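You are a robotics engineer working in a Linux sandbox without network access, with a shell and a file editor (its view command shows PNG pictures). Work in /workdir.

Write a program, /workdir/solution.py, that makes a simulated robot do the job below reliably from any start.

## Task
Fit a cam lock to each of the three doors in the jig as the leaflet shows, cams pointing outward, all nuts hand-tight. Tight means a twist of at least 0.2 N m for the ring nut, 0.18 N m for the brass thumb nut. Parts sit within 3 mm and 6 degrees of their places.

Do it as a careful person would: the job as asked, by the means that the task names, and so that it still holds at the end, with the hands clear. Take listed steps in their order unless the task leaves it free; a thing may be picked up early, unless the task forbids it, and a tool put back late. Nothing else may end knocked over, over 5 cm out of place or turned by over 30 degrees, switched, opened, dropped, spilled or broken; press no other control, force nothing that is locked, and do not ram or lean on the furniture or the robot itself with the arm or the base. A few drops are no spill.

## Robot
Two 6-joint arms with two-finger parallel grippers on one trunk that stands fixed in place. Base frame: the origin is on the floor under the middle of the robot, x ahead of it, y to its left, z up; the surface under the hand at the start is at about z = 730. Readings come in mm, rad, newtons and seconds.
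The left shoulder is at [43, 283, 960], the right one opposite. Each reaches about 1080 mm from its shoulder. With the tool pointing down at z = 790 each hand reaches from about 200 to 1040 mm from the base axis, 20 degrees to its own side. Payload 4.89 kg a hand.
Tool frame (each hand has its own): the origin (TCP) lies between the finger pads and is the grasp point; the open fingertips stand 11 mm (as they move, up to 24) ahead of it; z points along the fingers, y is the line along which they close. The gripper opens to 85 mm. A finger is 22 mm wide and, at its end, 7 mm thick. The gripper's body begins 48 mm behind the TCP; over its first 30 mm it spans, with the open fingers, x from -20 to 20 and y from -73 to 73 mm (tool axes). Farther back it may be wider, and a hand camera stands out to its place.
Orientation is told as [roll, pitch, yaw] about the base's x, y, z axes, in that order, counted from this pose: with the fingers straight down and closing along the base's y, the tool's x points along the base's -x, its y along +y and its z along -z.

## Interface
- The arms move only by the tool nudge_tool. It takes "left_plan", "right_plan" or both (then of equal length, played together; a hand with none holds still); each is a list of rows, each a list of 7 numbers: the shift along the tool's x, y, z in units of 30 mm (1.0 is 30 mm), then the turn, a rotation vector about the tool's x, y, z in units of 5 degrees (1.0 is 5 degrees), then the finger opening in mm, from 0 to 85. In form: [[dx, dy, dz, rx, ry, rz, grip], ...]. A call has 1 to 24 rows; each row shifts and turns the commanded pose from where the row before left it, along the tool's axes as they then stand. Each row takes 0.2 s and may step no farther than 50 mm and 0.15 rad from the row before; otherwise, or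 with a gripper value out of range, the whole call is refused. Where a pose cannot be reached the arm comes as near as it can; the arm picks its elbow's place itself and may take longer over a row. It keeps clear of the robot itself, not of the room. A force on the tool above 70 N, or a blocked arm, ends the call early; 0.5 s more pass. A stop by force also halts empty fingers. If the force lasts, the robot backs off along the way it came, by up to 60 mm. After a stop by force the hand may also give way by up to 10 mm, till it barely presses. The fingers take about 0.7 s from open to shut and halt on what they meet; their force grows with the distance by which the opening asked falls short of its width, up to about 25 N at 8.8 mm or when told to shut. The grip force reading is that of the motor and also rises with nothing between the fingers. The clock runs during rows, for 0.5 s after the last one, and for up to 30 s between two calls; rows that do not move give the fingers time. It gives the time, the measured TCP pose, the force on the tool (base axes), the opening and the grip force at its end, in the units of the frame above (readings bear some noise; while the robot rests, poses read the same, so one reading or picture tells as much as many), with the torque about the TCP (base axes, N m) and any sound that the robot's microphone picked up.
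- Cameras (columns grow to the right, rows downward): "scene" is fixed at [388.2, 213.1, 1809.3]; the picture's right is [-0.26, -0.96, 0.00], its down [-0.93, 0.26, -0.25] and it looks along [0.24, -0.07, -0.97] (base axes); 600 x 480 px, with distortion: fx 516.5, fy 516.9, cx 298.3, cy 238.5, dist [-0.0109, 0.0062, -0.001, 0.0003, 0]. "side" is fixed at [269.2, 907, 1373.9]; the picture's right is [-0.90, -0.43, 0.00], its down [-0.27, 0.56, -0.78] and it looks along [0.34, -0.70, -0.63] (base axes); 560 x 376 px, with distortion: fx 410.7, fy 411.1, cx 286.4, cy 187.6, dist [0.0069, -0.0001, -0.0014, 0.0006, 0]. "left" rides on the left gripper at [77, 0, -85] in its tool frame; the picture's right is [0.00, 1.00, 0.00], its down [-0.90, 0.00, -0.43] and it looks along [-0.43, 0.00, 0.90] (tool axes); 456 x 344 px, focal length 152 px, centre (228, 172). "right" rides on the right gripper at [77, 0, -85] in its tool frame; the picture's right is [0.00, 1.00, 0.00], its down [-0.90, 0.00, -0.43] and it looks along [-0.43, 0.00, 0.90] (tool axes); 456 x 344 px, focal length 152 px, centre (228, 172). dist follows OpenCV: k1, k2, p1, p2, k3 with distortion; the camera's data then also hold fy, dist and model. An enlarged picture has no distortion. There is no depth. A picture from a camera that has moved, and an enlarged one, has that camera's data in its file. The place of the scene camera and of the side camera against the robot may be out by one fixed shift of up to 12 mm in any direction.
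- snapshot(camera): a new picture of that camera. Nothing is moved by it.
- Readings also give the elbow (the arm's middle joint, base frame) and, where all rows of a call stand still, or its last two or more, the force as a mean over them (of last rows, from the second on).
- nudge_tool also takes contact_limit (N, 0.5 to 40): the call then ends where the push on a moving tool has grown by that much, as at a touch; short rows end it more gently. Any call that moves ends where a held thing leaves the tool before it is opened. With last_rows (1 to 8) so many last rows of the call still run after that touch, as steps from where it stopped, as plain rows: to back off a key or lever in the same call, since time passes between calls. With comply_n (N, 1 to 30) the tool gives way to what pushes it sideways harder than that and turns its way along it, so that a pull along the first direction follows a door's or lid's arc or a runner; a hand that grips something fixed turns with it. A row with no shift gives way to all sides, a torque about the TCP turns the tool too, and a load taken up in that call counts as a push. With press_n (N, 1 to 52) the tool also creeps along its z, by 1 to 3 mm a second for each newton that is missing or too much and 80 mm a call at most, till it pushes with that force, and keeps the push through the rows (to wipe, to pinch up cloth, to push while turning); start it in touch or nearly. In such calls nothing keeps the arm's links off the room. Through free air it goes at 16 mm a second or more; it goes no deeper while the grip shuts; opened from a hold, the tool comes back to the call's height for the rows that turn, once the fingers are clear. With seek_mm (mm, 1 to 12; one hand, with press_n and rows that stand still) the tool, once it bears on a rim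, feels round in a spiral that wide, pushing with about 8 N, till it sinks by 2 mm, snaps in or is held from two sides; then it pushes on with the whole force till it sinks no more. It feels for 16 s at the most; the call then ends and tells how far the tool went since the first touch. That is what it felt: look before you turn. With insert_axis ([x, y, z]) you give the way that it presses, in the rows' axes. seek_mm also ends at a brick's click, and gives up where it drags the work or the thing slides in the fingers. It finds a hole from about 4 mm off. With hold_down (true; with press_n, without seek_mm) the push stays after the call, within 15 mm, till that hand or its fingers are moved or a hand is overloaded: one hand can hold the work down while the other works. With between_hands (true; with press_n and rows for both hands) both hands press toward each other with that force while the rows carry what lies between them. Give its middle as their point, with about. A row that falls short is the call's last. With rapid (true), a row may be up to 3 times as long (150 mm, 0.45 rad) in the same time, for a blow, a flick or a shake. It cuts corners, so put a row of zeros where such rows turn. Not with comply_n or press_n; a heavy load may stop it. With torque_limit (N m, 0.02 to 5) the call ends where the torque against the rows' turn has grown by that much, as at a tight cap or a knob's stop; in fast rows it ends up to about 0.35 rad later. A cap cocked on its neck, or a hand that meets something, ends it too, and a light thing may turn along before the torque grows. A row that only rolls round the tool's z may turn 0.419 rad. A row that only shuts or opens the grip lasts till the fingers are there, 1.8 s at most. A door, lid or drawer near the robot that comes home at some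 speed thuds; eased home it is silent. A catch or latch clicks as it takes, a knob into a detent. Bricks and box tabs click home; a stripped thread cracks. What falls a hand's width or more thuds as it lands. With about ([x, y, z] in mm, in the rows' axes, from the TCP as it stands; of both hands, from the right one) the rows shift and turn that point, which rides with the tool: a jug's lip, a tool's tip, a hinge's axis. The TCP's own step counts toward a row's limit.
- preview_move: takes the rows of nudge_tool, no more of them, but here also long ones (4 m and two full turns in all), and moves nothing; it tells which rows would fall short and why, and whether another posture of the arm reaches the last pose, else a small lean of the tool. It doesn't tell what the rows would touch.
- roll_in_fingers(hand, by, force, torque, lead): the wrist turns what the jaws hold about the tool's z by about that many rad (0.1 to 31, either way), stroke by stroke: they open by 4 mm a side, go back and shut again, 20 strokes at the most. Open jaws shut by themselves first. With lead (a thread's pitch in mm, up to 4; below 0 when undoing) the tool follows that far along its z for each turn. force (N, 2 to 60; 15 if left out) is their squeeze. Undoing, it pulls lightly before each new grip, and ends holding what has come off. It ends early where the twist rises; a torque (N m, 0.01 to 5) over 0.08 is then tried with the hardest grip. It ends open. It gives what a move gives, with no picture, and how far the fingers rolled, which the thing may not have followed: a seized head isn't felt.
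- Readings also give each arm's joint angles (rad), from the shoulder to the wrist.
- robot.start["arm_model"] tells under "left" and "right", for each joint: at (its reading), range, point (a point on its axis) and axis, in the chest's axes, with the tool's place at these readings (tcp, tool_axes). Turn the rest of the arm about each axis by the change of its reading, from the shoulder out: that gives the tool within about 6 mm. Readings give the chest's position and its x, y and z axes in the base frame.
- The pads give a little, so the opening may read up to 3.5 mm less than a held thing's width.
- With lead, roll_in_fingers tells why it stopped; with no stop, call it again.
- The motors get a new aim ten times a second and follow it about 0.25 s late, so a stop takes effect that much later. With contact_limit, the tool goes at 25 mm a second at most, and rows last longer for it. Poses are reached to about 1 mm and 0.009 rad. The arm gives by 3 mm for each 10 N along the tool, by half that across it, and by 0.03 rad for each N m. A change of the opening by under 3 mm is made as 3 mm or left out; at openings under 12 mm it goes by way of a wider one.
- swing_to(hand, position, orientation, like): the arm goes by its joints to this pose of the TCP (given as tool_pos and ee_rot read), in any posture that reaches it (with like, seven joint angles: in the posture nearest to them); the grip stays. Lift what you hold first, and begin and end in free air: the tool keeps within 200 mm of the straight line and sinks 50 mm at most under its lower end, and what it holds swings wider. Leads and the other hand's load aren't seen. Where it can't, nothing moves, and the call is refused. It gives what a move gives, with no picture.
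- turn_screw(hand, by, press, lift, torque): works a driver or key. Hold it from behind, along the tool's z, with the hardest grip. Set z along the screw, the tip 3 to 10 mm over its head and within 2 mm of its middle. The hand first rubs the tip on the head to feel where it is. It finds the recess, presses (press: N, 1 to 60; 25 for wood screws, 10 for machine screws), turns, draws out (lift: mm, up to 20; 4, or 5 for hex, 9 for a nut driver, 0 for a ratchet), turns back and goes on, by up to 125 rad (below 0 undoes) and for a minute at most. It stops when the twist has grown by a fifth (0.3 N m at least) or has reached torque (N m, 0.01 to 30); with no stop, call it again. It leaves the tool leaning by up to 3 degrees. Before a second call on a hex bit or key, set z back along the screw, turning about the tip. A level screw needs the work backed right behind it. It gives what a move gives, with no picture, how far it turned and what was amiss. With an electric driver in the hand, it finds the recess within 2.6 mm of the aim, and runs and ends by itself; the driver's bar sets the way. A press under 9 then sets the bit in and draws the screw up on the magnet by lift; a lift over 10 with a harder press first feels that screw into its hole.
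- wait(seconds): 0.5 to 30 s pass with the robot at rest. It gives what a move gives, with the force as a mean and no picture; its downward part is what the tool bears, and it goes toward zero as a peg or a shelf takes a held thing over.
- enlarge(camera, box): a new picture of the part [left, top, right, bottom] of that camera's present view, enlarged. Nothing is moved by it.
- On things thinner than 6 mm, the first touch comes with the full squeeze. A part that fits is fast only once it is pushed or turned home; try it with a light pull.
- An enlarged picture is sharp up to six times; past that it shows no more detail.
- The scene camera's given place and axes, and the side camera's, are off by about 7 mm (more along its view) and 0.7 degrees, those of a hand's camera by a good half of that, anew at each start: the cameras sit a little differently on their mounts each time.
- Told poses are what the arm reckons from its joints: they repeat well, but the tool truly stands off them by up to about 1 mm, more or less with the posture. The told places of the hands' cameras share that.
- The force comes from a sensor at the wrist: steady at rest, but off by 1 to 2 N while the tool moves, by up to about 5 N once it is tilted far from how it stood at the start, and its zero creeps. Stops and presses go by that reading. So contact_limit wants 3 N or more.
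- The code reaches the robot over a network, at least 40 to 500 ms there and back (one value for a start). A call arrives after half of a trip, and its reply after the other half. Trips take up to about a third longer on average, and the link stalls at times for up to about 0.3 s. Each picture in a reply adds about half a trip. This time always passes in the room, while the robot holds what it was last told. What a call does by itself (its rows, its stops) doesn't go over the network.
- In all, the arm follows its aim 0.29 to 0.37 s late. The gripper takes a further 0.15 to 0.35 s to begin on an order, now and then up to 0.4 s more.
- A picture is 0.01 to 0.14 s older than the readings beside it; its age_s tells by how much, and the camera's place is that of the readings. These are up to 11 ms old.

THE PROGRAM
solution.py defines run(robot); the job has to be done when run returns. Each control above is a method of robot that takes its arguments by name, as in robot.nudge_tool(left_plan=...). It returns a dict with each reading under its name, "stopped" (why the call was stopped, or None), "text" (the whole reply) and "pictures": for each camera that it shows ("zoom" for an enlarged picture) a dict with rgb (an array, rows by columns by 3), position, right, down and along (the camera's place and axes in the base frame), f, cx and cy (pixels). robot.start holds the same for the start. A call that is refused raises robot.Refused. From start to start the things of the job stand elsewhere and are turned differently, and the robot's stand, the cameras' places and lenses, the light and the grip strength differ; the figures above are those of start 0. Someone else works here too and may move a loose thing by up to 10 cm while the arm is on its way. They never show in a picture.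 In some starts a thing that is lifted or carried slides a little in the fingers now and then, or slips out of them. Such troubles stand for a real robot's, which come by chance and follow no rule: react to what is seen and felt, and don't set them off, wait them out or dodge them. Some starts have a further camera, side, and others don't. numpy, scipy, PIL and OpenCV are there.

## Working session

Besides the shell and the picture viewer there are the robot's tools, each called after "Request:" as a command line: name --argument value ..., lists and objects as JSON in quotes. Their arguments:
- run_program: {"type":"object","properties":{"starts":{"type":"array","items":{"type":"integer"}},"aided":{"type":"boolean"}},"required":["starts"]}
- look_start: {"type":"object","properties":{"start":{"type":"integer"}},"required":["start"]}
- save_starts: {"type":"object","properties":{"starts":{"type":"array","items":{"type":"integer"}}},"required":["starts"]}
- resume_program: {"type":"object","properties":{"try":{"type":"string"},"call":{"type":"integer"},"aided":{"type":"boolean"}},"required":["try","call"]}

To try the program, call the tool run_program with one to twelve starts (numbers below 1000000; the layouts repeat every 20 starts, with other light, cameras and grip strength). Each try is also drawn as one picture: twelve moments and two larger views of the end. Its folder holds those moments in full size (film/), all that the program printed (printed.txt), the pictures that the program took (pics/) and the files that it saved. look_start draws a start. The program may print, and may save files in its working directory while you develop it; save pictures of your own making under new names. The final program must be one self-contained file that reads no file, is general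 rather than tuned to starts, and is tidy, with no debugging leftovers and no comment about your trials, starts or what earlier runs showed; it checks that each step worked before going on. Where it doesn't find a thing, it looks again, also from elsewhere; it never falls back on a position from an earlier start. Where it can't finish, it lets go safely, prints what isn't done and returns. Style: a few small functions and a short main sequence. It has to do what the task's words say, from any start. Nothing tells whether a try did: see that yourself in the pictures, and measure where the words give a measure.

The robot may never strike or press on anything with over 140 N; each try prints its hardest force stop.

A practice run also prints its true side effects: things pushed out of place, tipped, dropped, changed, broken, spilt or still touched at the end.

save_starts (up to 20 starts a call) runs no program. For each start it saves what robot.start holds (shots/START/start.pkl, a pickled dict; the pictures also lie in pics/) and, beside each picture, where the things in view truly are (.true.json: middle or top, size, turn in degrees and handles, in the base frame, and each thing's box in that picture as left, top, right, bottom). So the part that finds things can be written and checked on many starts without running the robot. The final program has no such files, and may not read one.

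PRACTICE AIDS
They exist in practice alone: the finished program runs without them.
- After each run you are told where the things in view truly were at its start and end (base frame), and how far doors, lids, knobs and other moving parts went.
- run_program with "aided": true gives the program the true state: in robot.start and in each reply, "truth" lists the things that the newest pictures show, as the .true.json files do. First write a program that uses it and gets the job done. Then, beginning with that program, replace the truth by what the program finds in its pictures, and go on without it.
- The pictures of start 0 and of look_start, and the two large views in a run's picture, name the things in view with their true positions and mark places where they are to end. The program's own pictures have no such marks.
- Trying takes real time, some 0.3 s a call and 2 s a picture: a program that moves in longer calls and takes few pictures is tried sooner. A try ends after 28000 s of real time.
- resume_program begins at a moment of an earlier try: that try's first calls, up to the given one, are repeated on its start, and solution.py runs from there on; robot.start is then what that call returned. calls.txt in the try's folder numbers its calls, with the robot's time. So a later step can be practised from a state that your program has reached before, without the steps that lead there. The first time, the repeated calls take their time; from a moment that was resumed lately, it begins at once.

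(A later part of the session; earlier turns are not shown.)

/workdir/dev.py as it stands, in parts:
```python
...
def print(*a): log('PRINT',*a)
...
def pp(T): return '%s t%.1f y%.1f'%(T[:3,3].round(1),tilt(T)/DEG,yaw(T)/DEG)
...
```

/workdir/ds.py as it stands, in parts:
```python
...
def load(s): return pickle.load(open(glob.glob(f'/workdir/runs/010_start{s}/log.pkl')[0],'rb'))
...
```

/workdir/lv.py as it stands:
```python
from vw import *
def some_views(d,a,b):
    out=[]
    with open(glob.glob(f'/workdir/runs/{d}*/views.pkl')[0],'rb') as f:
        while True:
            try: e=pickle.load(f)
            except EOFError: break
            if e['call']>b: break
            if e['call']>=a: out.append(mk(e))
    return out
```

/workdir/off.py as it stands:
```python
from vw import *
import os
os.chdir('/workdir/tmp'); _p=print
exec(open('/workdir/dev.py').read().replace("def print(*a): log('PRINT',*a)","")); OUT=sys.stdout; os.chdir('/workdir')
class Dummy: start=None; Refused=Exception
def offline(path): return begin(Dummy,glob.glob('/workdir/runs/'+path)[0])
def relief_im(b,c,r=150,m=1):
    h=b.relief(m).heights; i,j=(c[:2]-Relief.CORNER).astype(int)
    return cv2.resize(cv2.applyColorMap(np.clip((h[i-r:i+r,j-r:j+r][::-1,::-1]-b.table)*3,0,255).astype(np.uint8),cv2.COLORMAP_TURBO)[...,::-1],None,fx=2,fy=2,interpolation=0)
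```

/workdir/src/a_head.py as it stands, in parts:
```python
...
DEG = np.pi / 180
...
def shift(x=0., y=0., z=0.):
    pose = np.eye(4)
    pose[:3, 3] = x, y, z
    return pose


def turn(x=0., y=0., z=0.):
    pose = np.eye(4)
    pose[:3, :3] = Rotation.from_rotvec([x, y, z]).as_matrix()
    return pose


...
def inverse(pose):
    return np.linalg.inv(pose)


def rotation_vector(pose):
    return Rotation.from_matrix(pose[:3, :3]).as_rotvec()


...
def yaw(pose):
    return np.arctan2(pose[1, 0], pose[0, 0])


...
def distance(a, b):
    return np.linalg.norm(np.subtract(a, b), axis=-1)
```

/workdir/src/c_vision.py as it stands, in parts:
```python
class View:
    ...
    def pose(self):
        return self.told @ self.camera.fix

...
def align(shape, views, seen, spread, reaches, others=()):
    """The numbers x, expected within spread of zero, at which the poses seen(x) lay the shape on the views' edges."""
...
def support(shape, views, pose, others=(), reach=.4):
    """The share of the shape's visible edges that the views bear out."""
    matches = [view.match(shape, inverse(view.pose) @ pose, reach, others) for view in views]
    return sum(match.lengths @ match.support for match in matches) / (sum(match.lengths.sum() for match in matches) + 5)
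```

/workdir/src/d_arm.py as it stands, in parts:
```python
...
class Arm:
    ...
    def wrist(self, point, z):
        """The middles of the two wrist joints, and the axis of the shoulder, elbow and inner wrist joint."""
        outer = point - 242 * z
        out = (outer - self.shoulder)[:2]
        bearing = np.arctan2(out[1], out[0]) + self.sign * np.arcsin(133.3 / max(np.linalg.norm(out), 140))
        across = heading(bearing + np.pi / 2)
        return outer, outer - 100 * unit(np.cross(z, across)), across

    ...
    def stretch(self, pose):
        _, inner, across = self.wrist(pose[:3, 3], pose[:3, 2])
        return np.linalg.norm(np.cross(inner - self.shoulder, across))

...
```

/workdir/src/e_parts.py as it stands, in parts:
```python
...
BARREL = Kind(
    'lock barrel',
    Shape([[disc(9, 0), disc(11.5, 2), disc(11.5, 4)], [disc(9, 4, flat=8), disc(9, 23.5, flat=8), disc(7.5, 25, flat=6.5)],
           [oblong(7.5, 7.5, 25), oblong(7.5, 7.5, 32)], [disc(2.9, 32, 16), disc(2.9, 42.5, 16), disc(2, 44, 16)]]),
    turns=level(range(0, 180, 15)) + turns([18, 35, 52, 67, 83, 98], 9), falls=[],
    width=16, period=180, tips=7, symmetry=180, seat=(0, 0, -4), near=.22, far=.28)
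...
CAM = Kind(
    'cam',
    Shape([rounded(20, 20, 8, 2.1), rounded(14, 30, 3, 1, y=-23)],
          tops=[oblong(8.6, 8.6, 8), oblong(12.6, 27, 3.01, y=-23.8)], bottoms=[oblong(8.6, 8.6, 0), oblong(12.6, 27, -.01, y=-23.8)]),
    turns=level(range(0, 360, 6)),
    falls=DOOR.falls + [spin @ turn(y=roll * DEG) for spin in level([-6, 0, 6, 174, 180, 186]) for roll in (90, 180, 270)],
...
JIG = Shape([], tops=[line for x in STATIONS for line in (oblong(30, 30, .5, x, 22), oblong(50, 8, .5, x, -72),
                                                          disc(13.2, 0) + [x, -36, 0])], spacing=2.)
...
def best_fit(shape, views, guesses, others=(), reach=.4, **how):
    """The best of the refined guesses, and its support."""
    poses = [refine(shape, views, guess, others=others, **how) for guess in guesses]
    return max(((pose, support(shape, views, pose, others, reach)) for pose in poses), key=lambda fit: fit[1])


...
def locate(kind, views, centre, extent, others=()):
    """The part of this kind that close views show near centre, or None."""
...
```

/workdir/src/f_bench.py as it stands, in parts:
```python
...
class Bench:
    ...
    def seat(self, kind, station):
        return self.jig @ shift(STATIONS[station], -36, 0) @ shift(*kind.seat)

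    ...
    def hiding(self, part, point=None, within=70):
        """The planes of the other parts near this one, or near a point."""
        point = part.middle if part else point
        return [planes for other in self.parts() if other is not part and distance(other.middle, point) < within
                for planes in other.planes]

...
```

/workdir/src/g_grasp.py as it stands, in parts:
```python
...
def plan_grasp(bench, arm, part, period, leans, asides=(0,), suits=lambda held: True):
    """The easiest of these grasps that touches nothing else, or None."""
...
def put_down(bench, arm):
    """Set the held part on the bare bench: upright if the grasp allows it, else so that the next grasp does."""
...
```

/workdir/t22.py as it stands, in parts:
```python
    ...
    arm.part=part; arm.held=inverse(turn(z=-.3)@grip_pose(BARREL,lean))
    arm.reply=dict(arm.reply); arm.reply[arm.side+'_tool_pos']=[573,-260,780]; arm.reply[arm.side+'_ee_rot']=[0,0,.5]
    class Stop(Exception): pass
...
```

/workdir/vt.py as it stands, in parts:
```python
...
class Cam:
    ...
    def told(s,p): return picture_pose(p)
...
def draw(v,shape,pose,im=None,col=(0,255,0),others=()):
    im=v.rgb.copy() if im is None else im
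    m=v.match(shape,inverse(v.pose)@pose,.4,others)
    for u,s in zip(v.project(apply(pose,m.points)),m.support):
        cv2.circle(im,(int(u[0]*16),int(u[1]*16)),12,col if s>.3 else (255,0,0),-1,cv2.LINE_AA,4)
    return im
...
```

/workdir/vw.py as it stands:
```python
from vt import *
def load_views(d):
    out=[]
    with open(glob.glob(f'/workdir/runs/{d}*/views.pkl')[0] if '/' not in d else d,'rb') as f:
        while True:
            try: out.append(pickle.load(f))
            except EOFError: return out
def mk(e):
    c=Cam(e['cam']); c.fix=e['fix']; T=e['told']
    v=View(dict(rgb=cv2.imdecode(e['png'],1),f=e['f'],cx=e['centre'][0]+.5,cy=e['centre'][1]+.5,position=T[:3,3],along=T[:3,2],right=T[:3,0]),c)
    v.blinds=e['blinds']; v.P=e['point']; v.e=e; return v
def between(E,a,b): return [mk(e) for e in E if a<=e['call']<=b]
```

```bash
cd /workdir && cat > t53.py <<'E'
from lv import *
import sys
np.set_printoptions(precision=2,suppress=True,linewidth=200)
def calib(views,fix0,J,others=()):
    def poses(x): return fix0@shift(*x[:3])@turn(*x[3:6]), J@shift(*x[6:9])@turn(z=x[9])
    def seen(x):
        fix,jig=poses(x); return [inverse(v.told@fix)@jig for v in views]
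    return poses(align(JIG,views,seen,(5,5,5,.015,.015,.015,9,9,9,.03),(3,2,1.5,1,.7,.5,.4,.4)))
for d in sys.argv[1:]:
    fs=sorted(glob.glob('runs/'+d+'/state_*.pkl'),key=lambda f:int(f.split('_')[-1][:-4])); s=pickle.load(open(fs[0],'rb'))
    V=some_views(d,0,450)
    for n,(fix,_) in zip(('right','left'),s['cams'][1:]):
        A=[v for v in V if v.e['by']=='calibrate' and v.e['cam']==n]
        B=[v for v in V if v.e['by']=='close_views' and v.e['cam']==n and abs(v.P[2]-s['jig'][2,3]-6)<1 and distance(v.P,s['jig'][:3,3])<120][:2]
        for W in (A,A+B):
            f,J=calib(W,fix,s['jig'])
            for v in W: v.camera.fix=f
            print(d,n,len(W),f[:3,3].round(1),(rotation_vector(f)/DEG).round(2),'J',J[:3,3].round(1),round(yaw(J)/DEG,2),np.array([support(JIG,[v],J) for v in W]))
            if not B: break
E
OMP_NUM_THREADS=1 python3 t53.py 030_start140 030_start141 030_start143 030_start155 030_start139
```

```text
030_start140 right 7 [ 0.4 -1.7  1.5] [ 0.4  -0.05  0.51] J [613.  161.3 748.7] 8.44 [0.57 0.61 0.69 0.6  0.6  0.65 0.67]
030_start140 right 9 [ 0.1 -1.6  1.6] [ 0.44  0.15 -0.19] J [612.5 162.6 748.7] 9.19 [0.57 0.62 0.69 0.56 0.57 0.66 0.67 0.75 0.77]
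030_start140 left 7 [ -2.6   0.4 -15.8] [ 0.13 -0.03  0.59] J [612.9 161.6 750. ] 8.57 [0.64 0.73 0.72 0.66 0.65 0.68 0.72]
030_start140 left 9 [ -2.8   0.3 -15.8] [0.09 0.11 0.15] J [612.7 162.5 750. ] 9.03 [0.64 0.72 0.71 0.62 0.65 0.66 0.73 0.76 0.69]
030_start141 right 7 [ 2.4 -2.1  0.3] [-0.31  0.02  0.46] J [628.9 194.5 749.5] -178.65 [0.76 0.82 0.79 0.73 0.8  0.82 0.85]
030_start141 right 9 [ 2.2 -2.2  0.3] [-0.32  0.08  0.29] J [629.  194.9 749.5] -178.47 [0.76 0.82 0.79 0.73 0.79 0.82 0.85 0.81 0.82]
030_start141 left 7 [-1.2 -2.8  7.1] [ 0.09 -0.04  1.24] J [628.4 193.9 749.8] -179.13 [0.65 0.78 0.7  0.71 0.69 0.72 0.77]
030_start141 left 9 [-1.5 -2.7  7.1] [0.11 0.15 0.57] J [628.8 195.3 749.8] -178.4 [0.65 0.77 0.7  0.69 0.69 0.71 0.76 0.64 0.68]
030_start143 right 7 [ 1.4  2.9 -4.2] [ 0.08 -0.53  1.38] J [669.5 159.1 748.7] -91.17 [0.61 0.74 0.66 0.58 0.53 0.7  0.69]
030_start143 left 7 [ 1.5  0.  -1.3] [-0.39  0.15  0.14] J [666.6 160.5 750.2] -89.94 [0.63 0.64 0.67 0.62 0.65 0.66 0.56]
030_start143 left 9 [ 1.5  0.1 -1.3] [-0.37  0.15  0.14] J [666.6 160.5 750.2] -89.92 [0.63 0.64 0.66 0.62 0.63 0.64 0.57 0.7  0.73]
030_start155 right 7 [ 7.1 -1.   2.7] [ 0.34 -0.06  0.95] J [616.6 160.9 749. ] -90.18 [0.67 0.79 0.77 0.73 0.69 0.79 0.69]
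030_start155 right 9 [ 7.  -1.   2.6] [0.35 0.01 0.74] J [616.2 161.  749. ] -89.94 [0.67 0.79 0.76 0.73 0.69 0.79 0.7  0.73 0.74]
030_start155 left 7 [-4.1 -0.6  0.6] [-0.18 -0.68  0.  ] J [616.4 160.2 749.4] -90.27 [0.68 0.72 0.79 0.68 0.72 0.78 0.72]
030_start155 left 9 [-4.2 -0.7  0.6] [-0.2  -0.65 -0.09] J [616.6 160.2 749.4] -90.18 [0.68 0.72 0.79 0.68 0.73 0.77 0.72 0.69 0.37]
030_start139 right 7 [-2.7  0.  -2.3] [ 0.14  0.06 -0.19] J [716.8 160.3 749.5] -90.02 [0.66 0.75 0.76 0.73 0.66 0.76 0.74]
030_start139 right 9 [-2.7  0.  -2.2] [ 0.14  0.08 -0.29] J [716.6 160.4 749.5] -89.92 [0.67 0.75 0.76 0.73 0.66 0.75 0.73 0.71 0.75]
030_start139 left 7 [ 0.8 -2.3 -4.5] [-0.09  0.21  0.15] J [717.9 159.6 749.7] -89.67 [0.67 0.69 0.75 0.66 0.71 0.74 0.69]
030_start139 left 9 [ 1.1 -2.3 -4.6] [-0.1   0.09  0.46] J [717.3 159.4 749.8] -90.0 [0.67 0.68 0.75 0.67 0.7  0.74 0.7  0.76 0.75]
```

```bash
cd /workdir && awk '($1>=180 && $1<=200) || ($1>=255 && $1<=275)' runs/030_start141/out.txt | cut -c1-170; echo ...; awk '$1>=800 && $1<=930' runs/030_start141/out.txt | cut -c1-170 | head -90
```

```text
183 318 locate door [645.4 497.  751.3] t0.6 y-94.3 | true d[0.6 0.  0.7] y-94.0 t0 [0.54]
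183 318 plan left open 70 lean 0 slant 1 roll 25 tip [0. 0. 2.]
187 327 picked [646.1 497.4 768. ] F[ 0.2 -0.2 -0.2] T[0.04 0.05 0.02] w58.1/40
191 333 PRINT Trying again: the lock barrel is not as it was put.
193 341   > nudge_tool {'contact_limit': 4} ['stopped in row 11 (left hand): CONTACT']
195 344 put down door [680.7  39.8 734.7] t0.2 y-99.7 | true d[1.3 0.2 1.3] y-99.0 t0
259 433 picked [639.3 409.  768.1] F[ 0.1 -0.5 -0.2] T[0.08 0.05 0.04] w58.1/40
263 439 PRINT Trying again: the lock barrel is not as it was put.
265 445   > nudge_tool {'contact_limit': 4} ['stopped in row 10 (left hand): CONTACT']
267 448 put down door [560.2  40.2 734.7] t0.1 y-179.9 | true d[-0.2 -1.2  1.3] y-180.0 t0
273 454 locate lock barrel [627.9 231.3 768.1] t0.3 y0.5 | true d[ 0.1 -0.3 -0.1] y-179.0 t0 [0.37]
273 454 ===== lock barrel 1 begun
...
801 1454 locate thumb nut [727.4 233.  785.2] t1.6 y-2.1 | true d[ 0.6 -0.  -0.2] y159.0 t0 [0.35]
802 1454 DONE thumb nut 0 barrel z768 y0 door z756 y-1 cam z775 y-1 ring z765 y134 brass z785 y-23
802 1454 STATE done
802 1454 ===== thumb nut 1 None
808 1461 locate thumb nut [703.4 -21.3 738.6] t20.5 y0.6 | true d[ 0.6  0.3 -0.6] y-32.0 t20 [0.41]
808 1461 plan left open 38 lean 0 slant 20 roll 70 tip [0.  0.  5.5]
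816 1476 picked [703.4 -13.2 760.5] F[ 1.  -0.1 -0.4] T[ 0.    0.21 -0.04] w25.9/39
820 1484 seat [0.94 1.65 0.  ] y0.0 [0.94 1.65 0.  ] y0.0 [0.27]
822 1486 hold [-0.2  -0.03  0.08] [-0.    0.69  0.  ] [0.51, 0.54] w 25.9
827 1494   > nudge_tool {'contact_limit': 4} ['stopped in row 12 (left hand): CONTACT']
827 1494 mounted, gap 7.08 [628.5 231.6 815.5] F[ 1.1 -0.7 -0.2] T[0.04 0.13 0.01] w25.5/40
828 1501 spin 212 z814.3 F [ 0.9 -3.   3.7] T0.04 w24.5
833 1516 spin 315 z809.8 F [ 0.  -0.4  3.7] T0.03 w24.5
838 1533 spin 315 z808.7 F [ 0.3 -0.3  3.5] T0.03 w24.5
843 1550 spin 315 z807.5 F [ 0.6 -0.7  3.2] T0.03 w24.5
848 1567 spin 315 z807.2 F [-1.4 -0.6  3.4] T0.02 w24.5
853 1582 spin 315 z806.8 F [-0.2 -0.7  4. ] T0.02 w24.5
858 1598 spin 315 z805.5 F [-0.1  0.   3.6] T0.02 w24.5
863 1609   > nudge_tool {'press_n': 4, 'torque_limit': 0.08} ['stopped in row 6 (left hand): the torque grew by the amount asked; the commanded pose is now the measured o
863 1609 spin 315 z804.9 F [ 0.5 -0.3 -0.6] T-0.12 w24.5
869 1618 spin 7 z805.0 F [ 1.2 -0.9 -1.1] T0.19 w24.5
870 1618 spin 6 z805.0 F [ 1.  -0.6 -1.1] T0.28 w24.5
870 1618 TIGHT thumb nut 0.28 24.5 39.8
880 1630 locate thumb nut NONE [0.32]
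880 1630 PRINT Trying again: the thumb nut is not on its seat.
888 1639 locate thumb nut NONE [0.32]
928 1660 locate thumb nut NONE [0.29]
```

```bash
cd /workdir && tail -8 runs/030_start155/out.txt | cut -c1-170; grep -E "locate cam|DONE (cam|thumb)" runs/030_start155/out.txt | cut -c1-150; echo; grep -E "PRINT|survey|=====" runs/030_start143/out.txt | cut -c1-200 | head -50
```

```text
944 1936 TIGHT thumb nut 0.28 25.6 29.4
954 1949 locate thumb nut [582.2  61.1 784.3] t0.7 y3.5 | true d[-0.2 -0.1  0.7] y-118.0 t0 [0.53]
955 1949 DONE thumb nut 2 barrel z768 y0 door z756 y-1 cam z775 y1 ring z765 y-93 brass z785 y-28
955 1949 STATE done
973 1972 PRINT Stopped: a cam does not point outward. Not done: cam 3
977 1982 END 0 door z756 y-1 cam z775 y-1 barrel z768 y0 ring z765 y41 brass z785 y114
978 1982 END 1 barrel z768 y-1 door z756 y-1 cam z775 y-1 brass z785 y62 ring z765 y26
979 1982 END 2 barrel z768 y0 door z756 y-1 cam z775 y1 ring z765 y-93 brass z785 y-28
190 318 locate cam [ 639.7 -202.3  748.5] t3.9 y-94.5 | true d[ 0.3 -0.7  0.5] y-93.0 t0 [0.48]
632 1230 locate cam [647.  -79.5 747.8] t2.0 y-94.0 | true d[ 0.  -0.5  1.2] y-93.0 t0 [0.48]
658 1275 locate cam [568.1 260.1 773.9] t8.3 y-88.8 | true d[-1.1 -0.1  0.1] y-89.0 t7 [0.46]
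659 1275 DONE cam 0 door z756 y-1 cam z774 y1 t7 barrel z768 y1 ring z765 y42
665 1285 locate cam [ 643.5 -141.7  747.5] t1.3 y-93.9 | true d[-0.5 -0.3  1.5] y-93.0 t0 [0.49]
692 1331 locate cam [567.1 160.8 774.2] t2.1 y-89.7 | true d[-0.1  0.2  0.8] y-89.0 t2 [0.53]
693 1331 DONE cam 1 barrel z768 y1 door z756 y-1 cam z775 y1 t2 ring z765 y27
699 1342 locate cam [ 639.9 -203.1  748.6] t1.8 y-93.4 | true d[0.1 0.1 0.4] y-93.0 t0 [0.5]
726 1390 locate cam [567.9  60.2 774. ] t2.2 y-89.8 | true d[-0.9 -0.2  1. ] y-89.0 t2 [0.52]
727 1390 DONE cam 2 barrel z768 y1 door z756 y0 cam z775 y1 t2 ring z765 y-92
798 1564 DONE thumb nut 0 door z756 y-1 cam z775 y0 barrel z768 y0 ring z765 y41 brass z785 y114
880 1760 DONE thumb nut 1 barrel z768 y-1 door z756 y-1 cam z775 y-1 brass z785 y62 ring z765 y26
955 1949 DONE thumb nut 2 barrel z768 y0 door z756 y-1 cam z775 y1 ring z765 y-93 brass z785 y-28

47 74 survey 15 missing [] bad ['lock barrel [ 569.8 -261.   746.6] t97.6 y3.0 | true d[ 4.2 -5.  -7.6] y-176.0 t98']
48 74 ===== lock barrel 0 None
83 139 ===== lock barrel 1 None
132 217 ===== lock barrel 2 None
188 318 PRINT Trying again: the lock barrel has slid in the fingers.
209 338 survey 13 missing [] bad []
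209 338 ===== lock barrel 2 None
243 394 ===== door 0 None
254 412 PRINT Trying again: the left arm was stopped in row 7 (left hand): the held thing left the tool.
340 506 survey 12 missing [] bad ['door [612.1 735.2 750.5] t1.5 y-20.8 | true d[  52.9 -154.2    1.5] y-98.0 t0']
340 506 ===== door 0 None
361 535 PRINT Trying again: the door has slid in the fingers.
571 798 survey 12 missing [] bad ['ring nut [ 672.3 -178.   753.3] t59.8 y4.7 | true d[-56.3  47.  -11.3] y-89.0 t0']
571 798 ===== door 0 None
589 827 PRINT Trying again: the door has slid in the fingers.
690 930 survey 12 missing [] bad ['cam [747.5  44.9 757.4] t83.4 y158.5 | true d[ -63.5 -111.9   -8.4] y-89.0 t0', 'cam [591.7 287.3 746.2] t84.7 y20.8 | true d[  92.3 -354.3    2.8] y-89.0 t0']
690 930 ===== door 0 None
725 978 ===== door 1 None
759 1023 ===== door 2 None
794 1073 ===== ring nut 0 None
814 1100 PRINT Trying again: the ring nut has slid in the fingers.
1048 1392 survey 9 missing [] bad ['cam [729.4  66.1 766.6] t82.8 y28.5 | true d[ -45.4 -133.1  -17.6] y-89.0 t0', 'cam [594.3  62.1 757.5] t88.0 y129.7 | true d[  89.7 -129.1   -8.5] y-89.0 t0']
1048 1392 ===== ring nut 0 None
1135 1556 ===== ring nut 1 None
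1221 1719 ===== ring nut 2 None
1228 1731 PRINT Trying again: the ring nut is not where it was seen.
1466 2061 survey 6 missing ['ring nut'] bad ['cam [729.3  61.8 766.9] t83.3 y31.2 | true d[ -45.3 -128.8  -17.9] y-89.0 t0', 'cam [592.2 288.9 746.4] t89.7 y93.1 | true d[  91.8 -355.9    2.6] y-89.0 
1466 2061 ===== ring nut 2 None
1466 2061 PRINT Trying again: no ring nut was found.
1691 2355 survey 6 missing ['ring nut'] bad ['cam [729.3  62.8 766.7] t82.2 y22.5 | true d[ -45.3 -129.8  -17.7] y-89.0 t0', 'cam [592.2 289.5 746.2] t89.9 y92.1 | true d[  91.8 -356.5    2.8] y-89.0 
1691 2355 ===== ring nut 2 None
1691 2355 PRINT Trying again: no ring nut was found.
1890 2610 survey 6 missing ['ring nut'] bad ['cam [729.6  65.5 766.3] t83.7 y33.3 | true d[ -45.6 -132.5  -17.3] y-89.0 t0', 'cam [592.4 289.5 745.7] t89.6 y96.0 | true d[  91.6 -356.5    3.3] y-89.0 
1890 2610 ===== ring nut 2 None
1890 2610 PRINT Trying again: no ring nut was found.
2114 2899 survey 6 missing ['ring nut'] bad ['cam [729.5  62.8 766.4] t82.8 y30.8 | true d[ -45.5 -129.8  -17.4] y-89.0 t0', 'cam [592.3 289.3 746.2] t89.7 y93.0 | true d[  91.7 -356.3    2.8] y-89.0 
2114 2899 ===== ring nut 2 None
2114 2899 PRINT Trying again: no ring nut was found.
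2333 3185 survey 6 missing ['ring nut'] bad ['cam [729.3  65.2 767. ] t83.6 y32.5 | true d[ -45.3 -132.2  -18. ] y-89.0 t0', 'cam [840.  112.3 743.3] t82.7 y156.3 | true d[-156.  -179.3    5.7] y-89.0
2333 3185 ===== ring nut 2 None
2333 3185 PRINT Trying again: no ring nut was found.
2576 3499 survey 6 missing ['ring nut'] bad ['cam [864.1 382.6 784.7] t86.5 y-119.9 | true d[-180.1 -449.6  -35.7] y-89.0 t0', 'cam [729.3  66.6 766.9] t82.1 y22.2 | true d[ -45.3 -133.6  -17.9] y-89.
2576 3499 ===== ring nut 2 None
2576 3499 PRINT Trying again: no ring nut was found.
2819 3811 survey 6 missing ['ring nut'] bad ['cam [864.4 286.2 785.2] t83.2 y48.2 | true d[-180.4 -353.2  -36.2] y-89.0 t0', 'cam [729.3  66.  766.8] t83.1 y30.3 | true d[ -45.3 -133.   -17.8] y-89.0 
2819 3811 ===== ring nut 2 None
2819 3811 PRINT Trying again: no ring nut was found.
3030 4076 survey 6 missing ['ring nut'] bad ['cam [837.2 216.7 768.8] t89.6 y-103.4 | true d[-153.2 -283.7  -19.8] y-89.0 t0', 'cam [729.4  66.2 766.7] t83.4 y27.0 | true d[ -45.4 -133.2  -17.7] y-89.
3030 4076 ===== ring nut 2 None
3030 4076 PRINT Trying again: no ring nut was found.
```

```bash
cd /workdir && awk '$1>=47 && $1<=125' runs/030_start156/out.txt | cut -c1-260; awk '$1>=95 && $1<=101' runs/030_start156/calls.txt | cut -c1-300
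```

```text
47 76 survey 15 missing [] bad []
48 76 STATE bearings
48 76 ===== lock barrel 0 None
54 99 locate lock barrel [707.3 -67.6 760.4] t0.4 y90.3 | true d[-0.3 -0.4 -0.4] y-90.0 t0 [0.43]
54 99 locate cam [646.2 -67.7 749.4] t1.5 y-91.1 | true d[-0.2 -0.3 -0.4] y-90.0 t0 [0.49]
54 99 plan left open 28 lean 0 slant 0 roll -28 tip [0. 0. 7.]
62 114 picked [706.9 -67.3 770.2] F[ 0.3 -0.3 -0.2] T[0.01 0.02 0.  ] w16.1/40
66 121 seat [0.07 0.26 0.03] y0.1 [0.07 0.26 0.03] y0.1 []
68 123 hold [ 0.12 -0.11  0.04] [0.   0.09 0.  ] [0.52, 0.52] w 16.1
74 138   > nudge_tool {'contact_limit': 4} ['stopped in row 14 (left hand): CONTACT']
74 138 mounted, gap 0.43 [630.  231.2 778.2] F[ 0.1 -1.6  0.3] T[0.14 0.05 0.01] w16.1/40
82 146 locate lock barrel [630.  231.7 768.4] t0.1 y31.3 | true d[ 0.  -0.7 -0.4] y30.0 t0 [0.4]
83 146 DONE lock barrel 0 barrel z768 y0
83 146 STATE done
83 146 ===== lock barrel 1 None
89 156 locate lock barrel [614.8   6.4 739.4] t98.5 y-10.5 | true d[ 0.2 -0.4 -0.4] y-9.0 t98 [0.37]
89 156 plan left open 28 lean 66 slant 33 roll 74 tip [ 2.1  1.8 17. ]
97 171 picked [613.8  14.1 758. ] F[1.5 1.  3.1] T[ 0.1   0.23 -0.09] w17.5/40
99 181   > nudge_tool {'contact_limit': 4} ['the left forearm leant on something, up to 81 N', 'hardest press of base, trunk or arm so far: 80 N', 'stops so far: 1', 'stopped in row 9 (left hand): the arm was blocked (forearm on something outside); the command
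100 182   > nudge_tool {} ['hardest press of base, trunk or arm so far: 80 N', 'stops so far: 1']
101 184   > nudge_tool {} ['hardest press of base, trunk or arm so far: 80 N', 'stops so far: 1']
101 184 put down lock barrel [680.2  61.5 751.9] t0.2 y-0.0 | true d[-0.2  0.5  0.1] y-8.0 t0
102 188   > nudge_tool {} ['hardest press of base, trunk or arm so far: 80 N', 'stops so far: 1']
104 190   > nudge_tool {} ['hardest press of base, trunk or arm so far: 80 N', 'stops so far: 1']
106 192   > nudge_tool {} ['hardest press of base, trunk or arm so far: 80 N', 'stops so far: 1']
107 192 locate lock barrel [680.5  62.2 752.4] t0.2 y175.2 | true d[-0.5 -0.2 -0.4] y-8.0 t0 [0.41]
107 192 plan left open 28 lean 0 slant 0 roll 75 tip [0. 0. 7.]
108 196   > nudge_tool {} ['hardest press of base, trunk or arm so far: 80 N', 'stops so far: 1']
110 198   > nudge_tool {} ['hardest press of base, trunk or arm so far: 80 N', 'stops so far: 1']
111 199   > nudge_tool {} ['hardest press of base, trunk or arm so far: 80 N', 'stops so far: 1']
112 202   > nudge_tool {'contact_limit': 6} ['hardest press of base, trunk or arm so far: 80 N', 'stops so far: 1']
113 204   > nudge_tool {} ['hardest press of base, trunk or arm so far: 80 N', 'stops so far: 1']
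113 204 picked [680.6  62.2 762.5] F[ 0.  -0.6 -0.2] T[ 0.06 -0.01  0.02] w16.1/39
114 210   > nudge_tool {} ['hardest press of base, trunk or arm so far: 80 N', 'stops so far: 1']
115 212   > nudge_tool {} ['hardest press of base, trunk or arm so far: 80 N', 'stops so far: 1']
117 214   > nudge_tool {} ['hardest press of base, trunk or arm so far: 80 N', 'stops so far: 1']
118 214 seat [ 0.43 -0.31  0.05] y0.2 [ 0.43 -0.31  0.05] y0.2 []
119 216   > nudge_tool {} ['hardest press of base, trunk or arm so far: 80 N', 'stops so far: 1']
120 216 hold [-0.08 -0.09 -0.09] [-0.01  0.16  0.  ] [0.53, 0.53] w 16.1
121 218   > nudge_tool {} ['hardest press of base, trunk or arm so far: 80 N', 'stops so far: 1']
122 223   > nudge_tool {'contact_limit': 4} ['hardest press of base, trunk or arm so far: 80 N', 'stops so far: 1']
123 226   > nudge_tool {'contact_limit': 4} ['hardest press of base, trunk or arm so far: 80 N', 'stops so far: 1', 'stopped in row 13 (left hand): CONTACT']
123 226 mounted, gap 1.14 [543.6 180.2 778.8] F[-0.5  0.  -1.1] T[-0.06 -0.04  0.  ] w16.1/40
124 228   > nudge_tool {} ['hardest press of base, trunk or arm so far: 80 N', 'stops so far: 1']
125 229   > nudge_tool {} ['hardest press of base, trunk or arm so far: 80 N', 'stops so far: 1']
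95 166.4 s nudge_tool
96 169.3 s nudge_tool
97 171.0 s nudge_tool
98 177.4 s nudge_tool
99 180.6 s nudge_tool
100 182.3 s nudge_tool
101 183.6 s nudge_tool
```

```bash
cd /workdir && ls runs/030_start156/film runs/030_start156/pics | head -30; cat > t54.py <<'E'
from off import *
b=offline('030_start156/state_83.pkl')
arm=b.arms[1]
print(G['start']['arm_model']['left'])
print(arm.shoulder)
E
OMP_NUM_THREADS=1 python3 t54.py; grep -n "forearm" runs/0*/out.txt | cut -c1-200 | head
```

```text
runs/030_start156/film:
00_0s.png
01_53s.png
02_109s.png
03_181s.png
04_286s.png
05_442s.png
06_712s.png
07_881s.png
08_1085s.png
09_1336s.png
10_1641s.png
11_1690s.png

runs/030_start156/pics:
000_left.json
000_left.png
000_right.json
000_right.png
000_scene.json
000_scene.png
000_side.json
000_side.png
004_zoom.json
004_zoom.png
005_zoom.json
005_zoom.png
008_zoom.json
008_zoom.png
010_zoom.json
{'at': [0.15656, 0.00175, 0.0, 1.75702, 1.75877, 1.57062, 0.15673], 'range': [[-2.96706, 2.96706], [-1.65806, 1.95477], [0.0, 0.0], [0.03491, 2.86234], [-1.15192, 4.76475], [-2.96706, 2.96706], [-3.05433, 3.05433]], 'point': [[60.0, 420.0, 0.0], [38.5, 283.7, 0.0], [38.5, 283.7, 0.0], [59.7, 413.0, 425.0], [440.1, 352.9, 351.7], [420.3, 227.5, 351.7], [519.0, 211.9, 251.7]], 'axis': [[0.0, 0.0, -1.0], [0.1559, 0.9878, 0.0], [0.0, 0.0, 0.0], [0.1559, 0.9878, 0.0], [-0.1559, -0.9878, 0.0], [0.9878, -0.1559, -0.0001], [0.0001, 0.0002, 1.0]], 'slides': [False, False, False, False, False, False, False], 'tcp': [519.0, 211.9, 109.7], 'tool_axes': [[-1.0, -0.0003, 0.0001], [-0.0003, 1.0, -0.0002], [-0.0001, -0.0002, -1.0]]}
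[ 60.1 420.2 959.8]
runs/013_start62/out.txt:1:161 218   > nudge_tool {} ['the right forearm leant on something, up to 74 N', 'stops so far: 1', 'stopped in row 6 (right hand): the arm was blocked; the commanded pose is 
runs/030_start156/out.txt:19:99 181   > nudge_tool {'contact_limit': 4} ['the left forearm leant on something, up to 81 N', 'hardest press of base, trunk or arm so far: 80 N', 'stops so far: 1', 'stop
```

View /workdir/runs/030_start156/film.png

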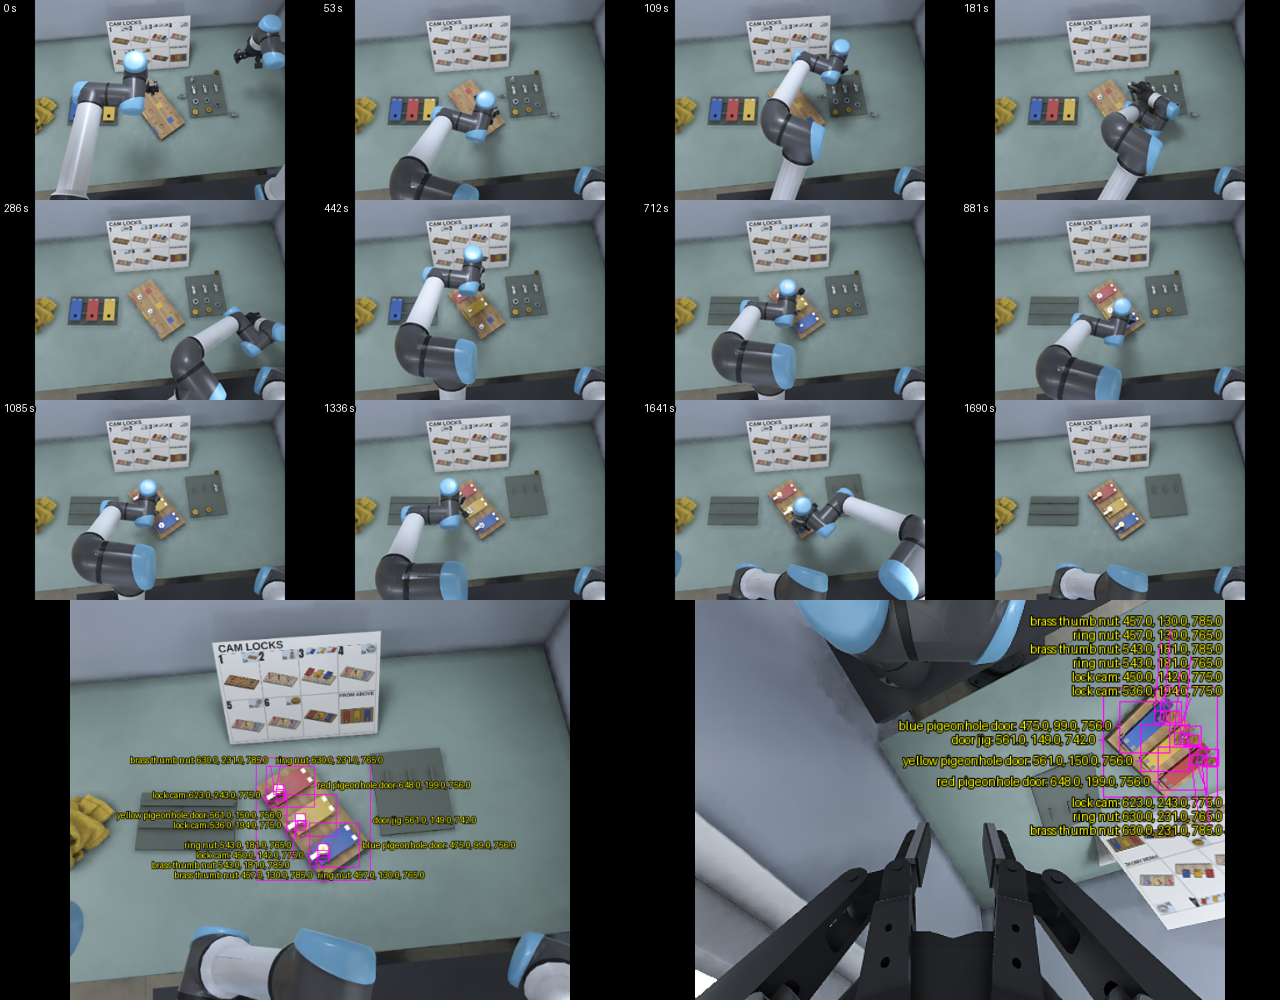

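View /workdir/runs/030_start156/film/03_181s.png

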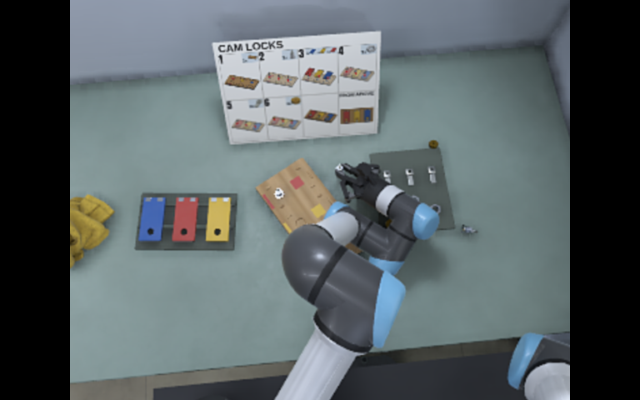

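```bash
cd /workdir && cat > t54.py <<'E'
from off import *
b=offline('030_start156/state_83.pkl')
arm=b.arms[1]
part=min((p for p in b.loose if p.kind is BARREL),key=lambda p:distance(p.middle,[614,6,739]))
V=[mk(e) for e in load_views('030_start156') if 84<=e['call']<=89]
part.pose=locate(BARREL,V,part.middle,(20,20,14)).pose
g=plan_grasp(b,arm,part,10,range(-30,67,6),(0,4,7))
tool=part.pose@g.tool; print(pp(tool))
b.loose.remove(part); arm.part,arm.held=part,inverse(g.tool)
def setpose(arm,T):
    arm.reply=dict(arm.reply); arm.reply[arm.side+'_tool_pos']=T[:3,3]; arm.reply[arm.side+'_ee_rot']=Rotation.from_matrix(T[:3,:3]@np.diag([-1.,1,-1])).as_euler('xyz'); arm.reply[arm.side+'_gripper_width']=16
setpose(arm,tool)
def tr(arm,goal):
    goal=shift(z=-16)@goal
    o,i,a=arm.wrist(goal[:3,3],goal[:3,2]); print('goal',goal[:3,3],goal[:3,2],'outer',o,'inner',i,'across',a,'forearm end',i+127*arm.sign*a,'stretch',arm.stretch(goal)); raise SystemExit
b.travel=tr
put_down(b,arm)
E
OMP_NUM_THREADS=1 python3 t54.py
```

```text
83 0 locate lock barrel [614.9   6.4 739. ] t98.7 y-173.9 | None []
83 0 plan left open 28 lean 66 slant 33 roll 75 tip [ 1.8 -2.1 17. ]
[614.9  14.3 757.6] t147.3 y88.4
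goal [693.3   61.59 756.88] [ 0.31  0.86 -0.41] outer [ 617.69 -146.16  855.31] inner [548.48 -96.25 907.46] across [0.58 0.81 0.  ] forearm end [622.75   6.76 907.46] stretch 700.1483071806932
```

```bash
cd /workdir && cat > t55.py <<'E'
from off import *
from lv import some_views
b=offline('030_start155/state_955.pkl')
V=some_views('030_start155',956,975)
ims=[]
for st in range(3):
    W=[v for v in V if distance(v.P,b.fitted[st][CAM].middle)<10]; cam=b.fitted[st][CAM]
    pose,s=best_fit(CAM.shape,W,[b.seat(CAM,st)],b.hiding(cam),spread=(2,2,.5,.01,.01,.2))
    print(st,W[0].e['cam'],len(W),s,pp(inverse(b.seat(CAM,st))@pose),[round(float(support(CAM.shape,[v],pose,b.hiding(cam))),2) for v in W])
    ims.append(np.hstack([draw(v,CAM.shape,pose,others=b.hiding(cam)) for v in W]))
cv2.imwrite('tmp/a.png',ims[2][...,::-1])
E
OMP_NUM_THREADS=1 python3 t55.py
```

```text
0 left 3 0.44877330289485257 [-0.   1.7  0.2] t0.2 y-0.6 [0.56, 0.37, 0.38]
1 left 3 0.4279734902883901 [0.1 0.5 0.4] t0.1 y-1.1 [0.44, 0.28, 0.53]
2 left 3 0.3307154918069757 [-0.2  0.3 -0.1] t0.1 y0.6 [0.35, 0.32, 0.31]
```

View /workdir/tmp/a.png

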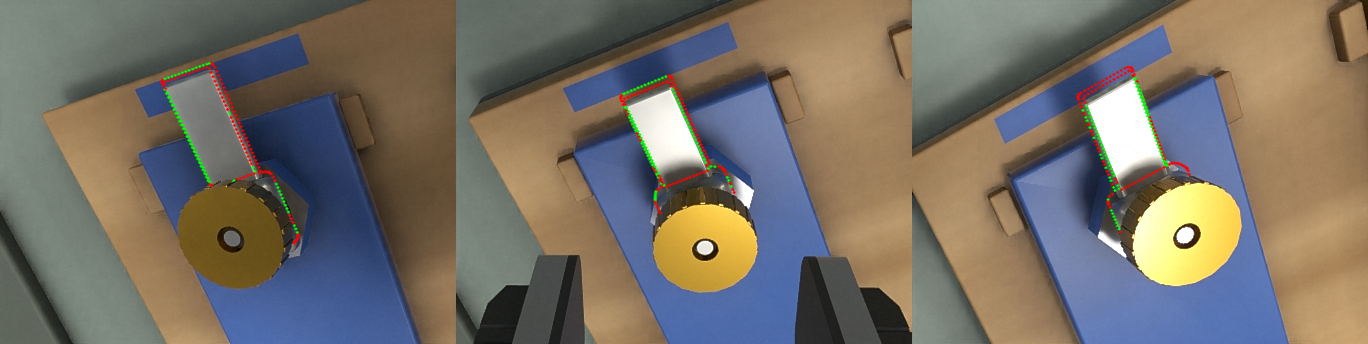

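```bash
cd /workdir && awk '$1>=209 && $1<=700' runs/030_start143/out.txt | grep -v -E "  >|plan|seat|STATE" | cut -c1-150 | head -90; cat t41.py
```

```text
209 338 survey 13 missing [] bad []
209 338 ===== lock barrel 2 None
215 354 locate lock barrel [539.8  60.2 752.5] t0.2 y79.7 | true d[ 0.2 -0.2 -0.5] y80.0 t0 [0.47]
222 365 picked [539.7  59.8 762.8] F[-0.4  0.1  0.2] T[-0.06 -0.06 -0.01] w16.1/45
228 371 hold [ 0.1   0.28 -0.02] [0.   0.14 0.  ] [0.44, 0.45] w 16.1
234 386 mounted, gap 1.28 [630.5  61.  779.1] F[-0.4  0.3  1.2] T[-0.05 -0.06 -0.01] w16.1/45
242 394 locate lock barrel [630.3  61.4 768.7] t0.2 y90.1 | true d[ 0.7 -0.4 -0.7] y90.0 t0 [0.5]
243 394 DONE lock barrel 2 barrel z768 y0
243 394 ===== door 0 None
249 401 locate door [651.8 494.2 750.8] t0.3 y-98.1 | true d[ 1.2 -0.2  1.2] y-98.0 t0 [0.69]
253 409 picked [651.4 494.1 769.7] F[0.5 0.3 2.5] T[ 0.06  0.05 -0.02] w58.0/44
254 412 PRINT Trying again: the left arm was stopped in row 7 (left hand): the held thing left the tool.
262 420 locate door NONE [0.14]
340 506 survey 12 missing [] bad ['door [612.1 735.2 750.5] t1.5 y-20.8 | true d[  52.9 -154.2    1.5] y-98.0 t0']
340 506 ===== door 0 None
347 516 locate door [650.5 404.8 761.6] t1.0 y-90.6 | true d[ 5.5 -0.8  1.4] y-91.0 t1 [0.38]
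355 529 picked [650.1 404.5 778.6] F[-0.6  0.6 -0.3] T[-0.1  -0.08  0.  ] w58.0/45
361 535 PRINT Trying again: the door has slid in the fingers.
365 545 put down door [520.  259.6 734.2] t0.3 y-140.2 | true d[-0.  -0.6  1.8] y-140.0 t0
371 550 locate door NONE [0.19]
414 581 locate cam NONE [0.34]
421 593 locate cam NONE [0.23]
427 600 locate cam NONE [0.25]
433 605 locate cam NONE [0.26]
439 611 locate cam NONE [0.24]
445 617 locate cam NONE [0.25]
451 623 locate cam NONE [0.25]
457 629 locate cam NONE [0.29]
557 778 locate cam NONE [0.3]
563 784 locate cam NONE [0.24]
570 798 locate cam [ 686.9 -191.4  748.1] t3.9 y-90.1 | true d[0.1 0.4 0.9] y-89.0 t0 [0.34]
570 798 locate ring nut NONE [0.15]
570 798 locate thumb nut NONE [0.26]
571 798 survey 12 missing [] bad ['ring nut [ 672.3 -178.   753.3] t59.8 y4.7 | true d[-56.3  47.  -11.3] y-89.0 t0']
571 798 ===== door 0 None
578 811 locate door [519.9 259.5 734.6] t0.3 y-140.3 | true d[ 0.1 -0.5  1.4] y-140.0 t0 [0.64]
583 820 picked [520.5 259.6 751.5] F[-0.8 -0.6  0.3] T[ 0.07 -0.12 -0.02] w58.0/44
589 827 PRINT Trying again: the door has slid in the fingers.
593 837 put down door [520.  259.7 734.4] t0.5 y-140.0 | true d[-0.  -0.7  1.6] y-140.0 t0
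599 843 locate door NONE [0.18]
642 874 locate cam [ 685.5 -129.4  748.4] t3.2 y-89.6 | true d[-0.5  0.4  0.6] y-89.0 t0 [0.35]
648 880 locate cam NONE [0.32]
654 886 locate cam NONE [0.33]
661 897 locate cam NONE [0.29]
667 903 locate cam NONE [0.27]
673 910 locate cam NONE [0.21]
677 916 locate cam NONE [0.2]
683 924 locate cam [747.5  44.9 757.4] t83.4 y158.5 | true d[ -63.5 -111.9   -8.4] y-89.0 t0 [0.37]
689 930 locate cam [591.7 287.3 746.2] t84.7 y20.8 | true d[  92.3 -354.3    2.8] y-89.0 t0 [0.39]
690 930 survey 12 missing [] bad ['cam [747.5  44.9 757.4] t83.4 y158.5 | true d[ -63.5 -111.9   -8.4] y-89.0 t0', 'cam [591.7 287.3 746.2] t84.7 y20.
690 930 ===== door 0 None
696 936 locate door [519.9 259.6 734.5] t0.3 y-140.0 | true d[ 0.1 -0.6  1.5] y-140.0 t0 [0.63]
from t24 import *
d='runs/029_start132'
E=load_views(d+'/views.pkl'); G=groups(E)[0]
b=bench_at(d,G[0]['call']); T=true_of(G)
ims=[]
for name,P in (('a',[746,-82,738]),('b',[610,-367,739])):
    e=min(G,key=lambda e:distance(e['point'],P)); v=mk(e); px=v.project(np.array([P],float))[0].astype(int)
    im=cv2.copyMakeBorder(v.rgb,100,100,100,100,0)[px[1]:px[1]+200,px[0]:px[0]+200]
    ims.append(cv2.resize(im,None,fx=2.5,fy=2.5,interpolation=cv2.INTER_CUBIC))
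    sp=[s for s in v.spots(e['point']) if distance(s[:2],P[:2])<35]
    for s in sp:
        p,c=recognise(BARREL,v,s); print(name,s.round(),round(c,2),p and p.middle.round(),p and round(tilt(p.pose)/DEG), metal(v,s,10), b.relief(8).at(s)-b.table)
cv2.imwrite('tmp/a.png',np.hstack(ims)[...,::-1])
D=[]
for e in G:
    if set(b.missing())-{DOOR}: D+=b.scan(FC(mk(e)),e['point'])
print([(p.kind.name,p.middle.round(),what(p,T)) for p in b.loose if p.kind is BARREL])
for c,p in sorted(D,key=lambda f:-f[0])[:12]: print(round(c,2),p.kind.name,p.middle.round(),round(tilt(p.pose)/DEG),what(p,T))
```

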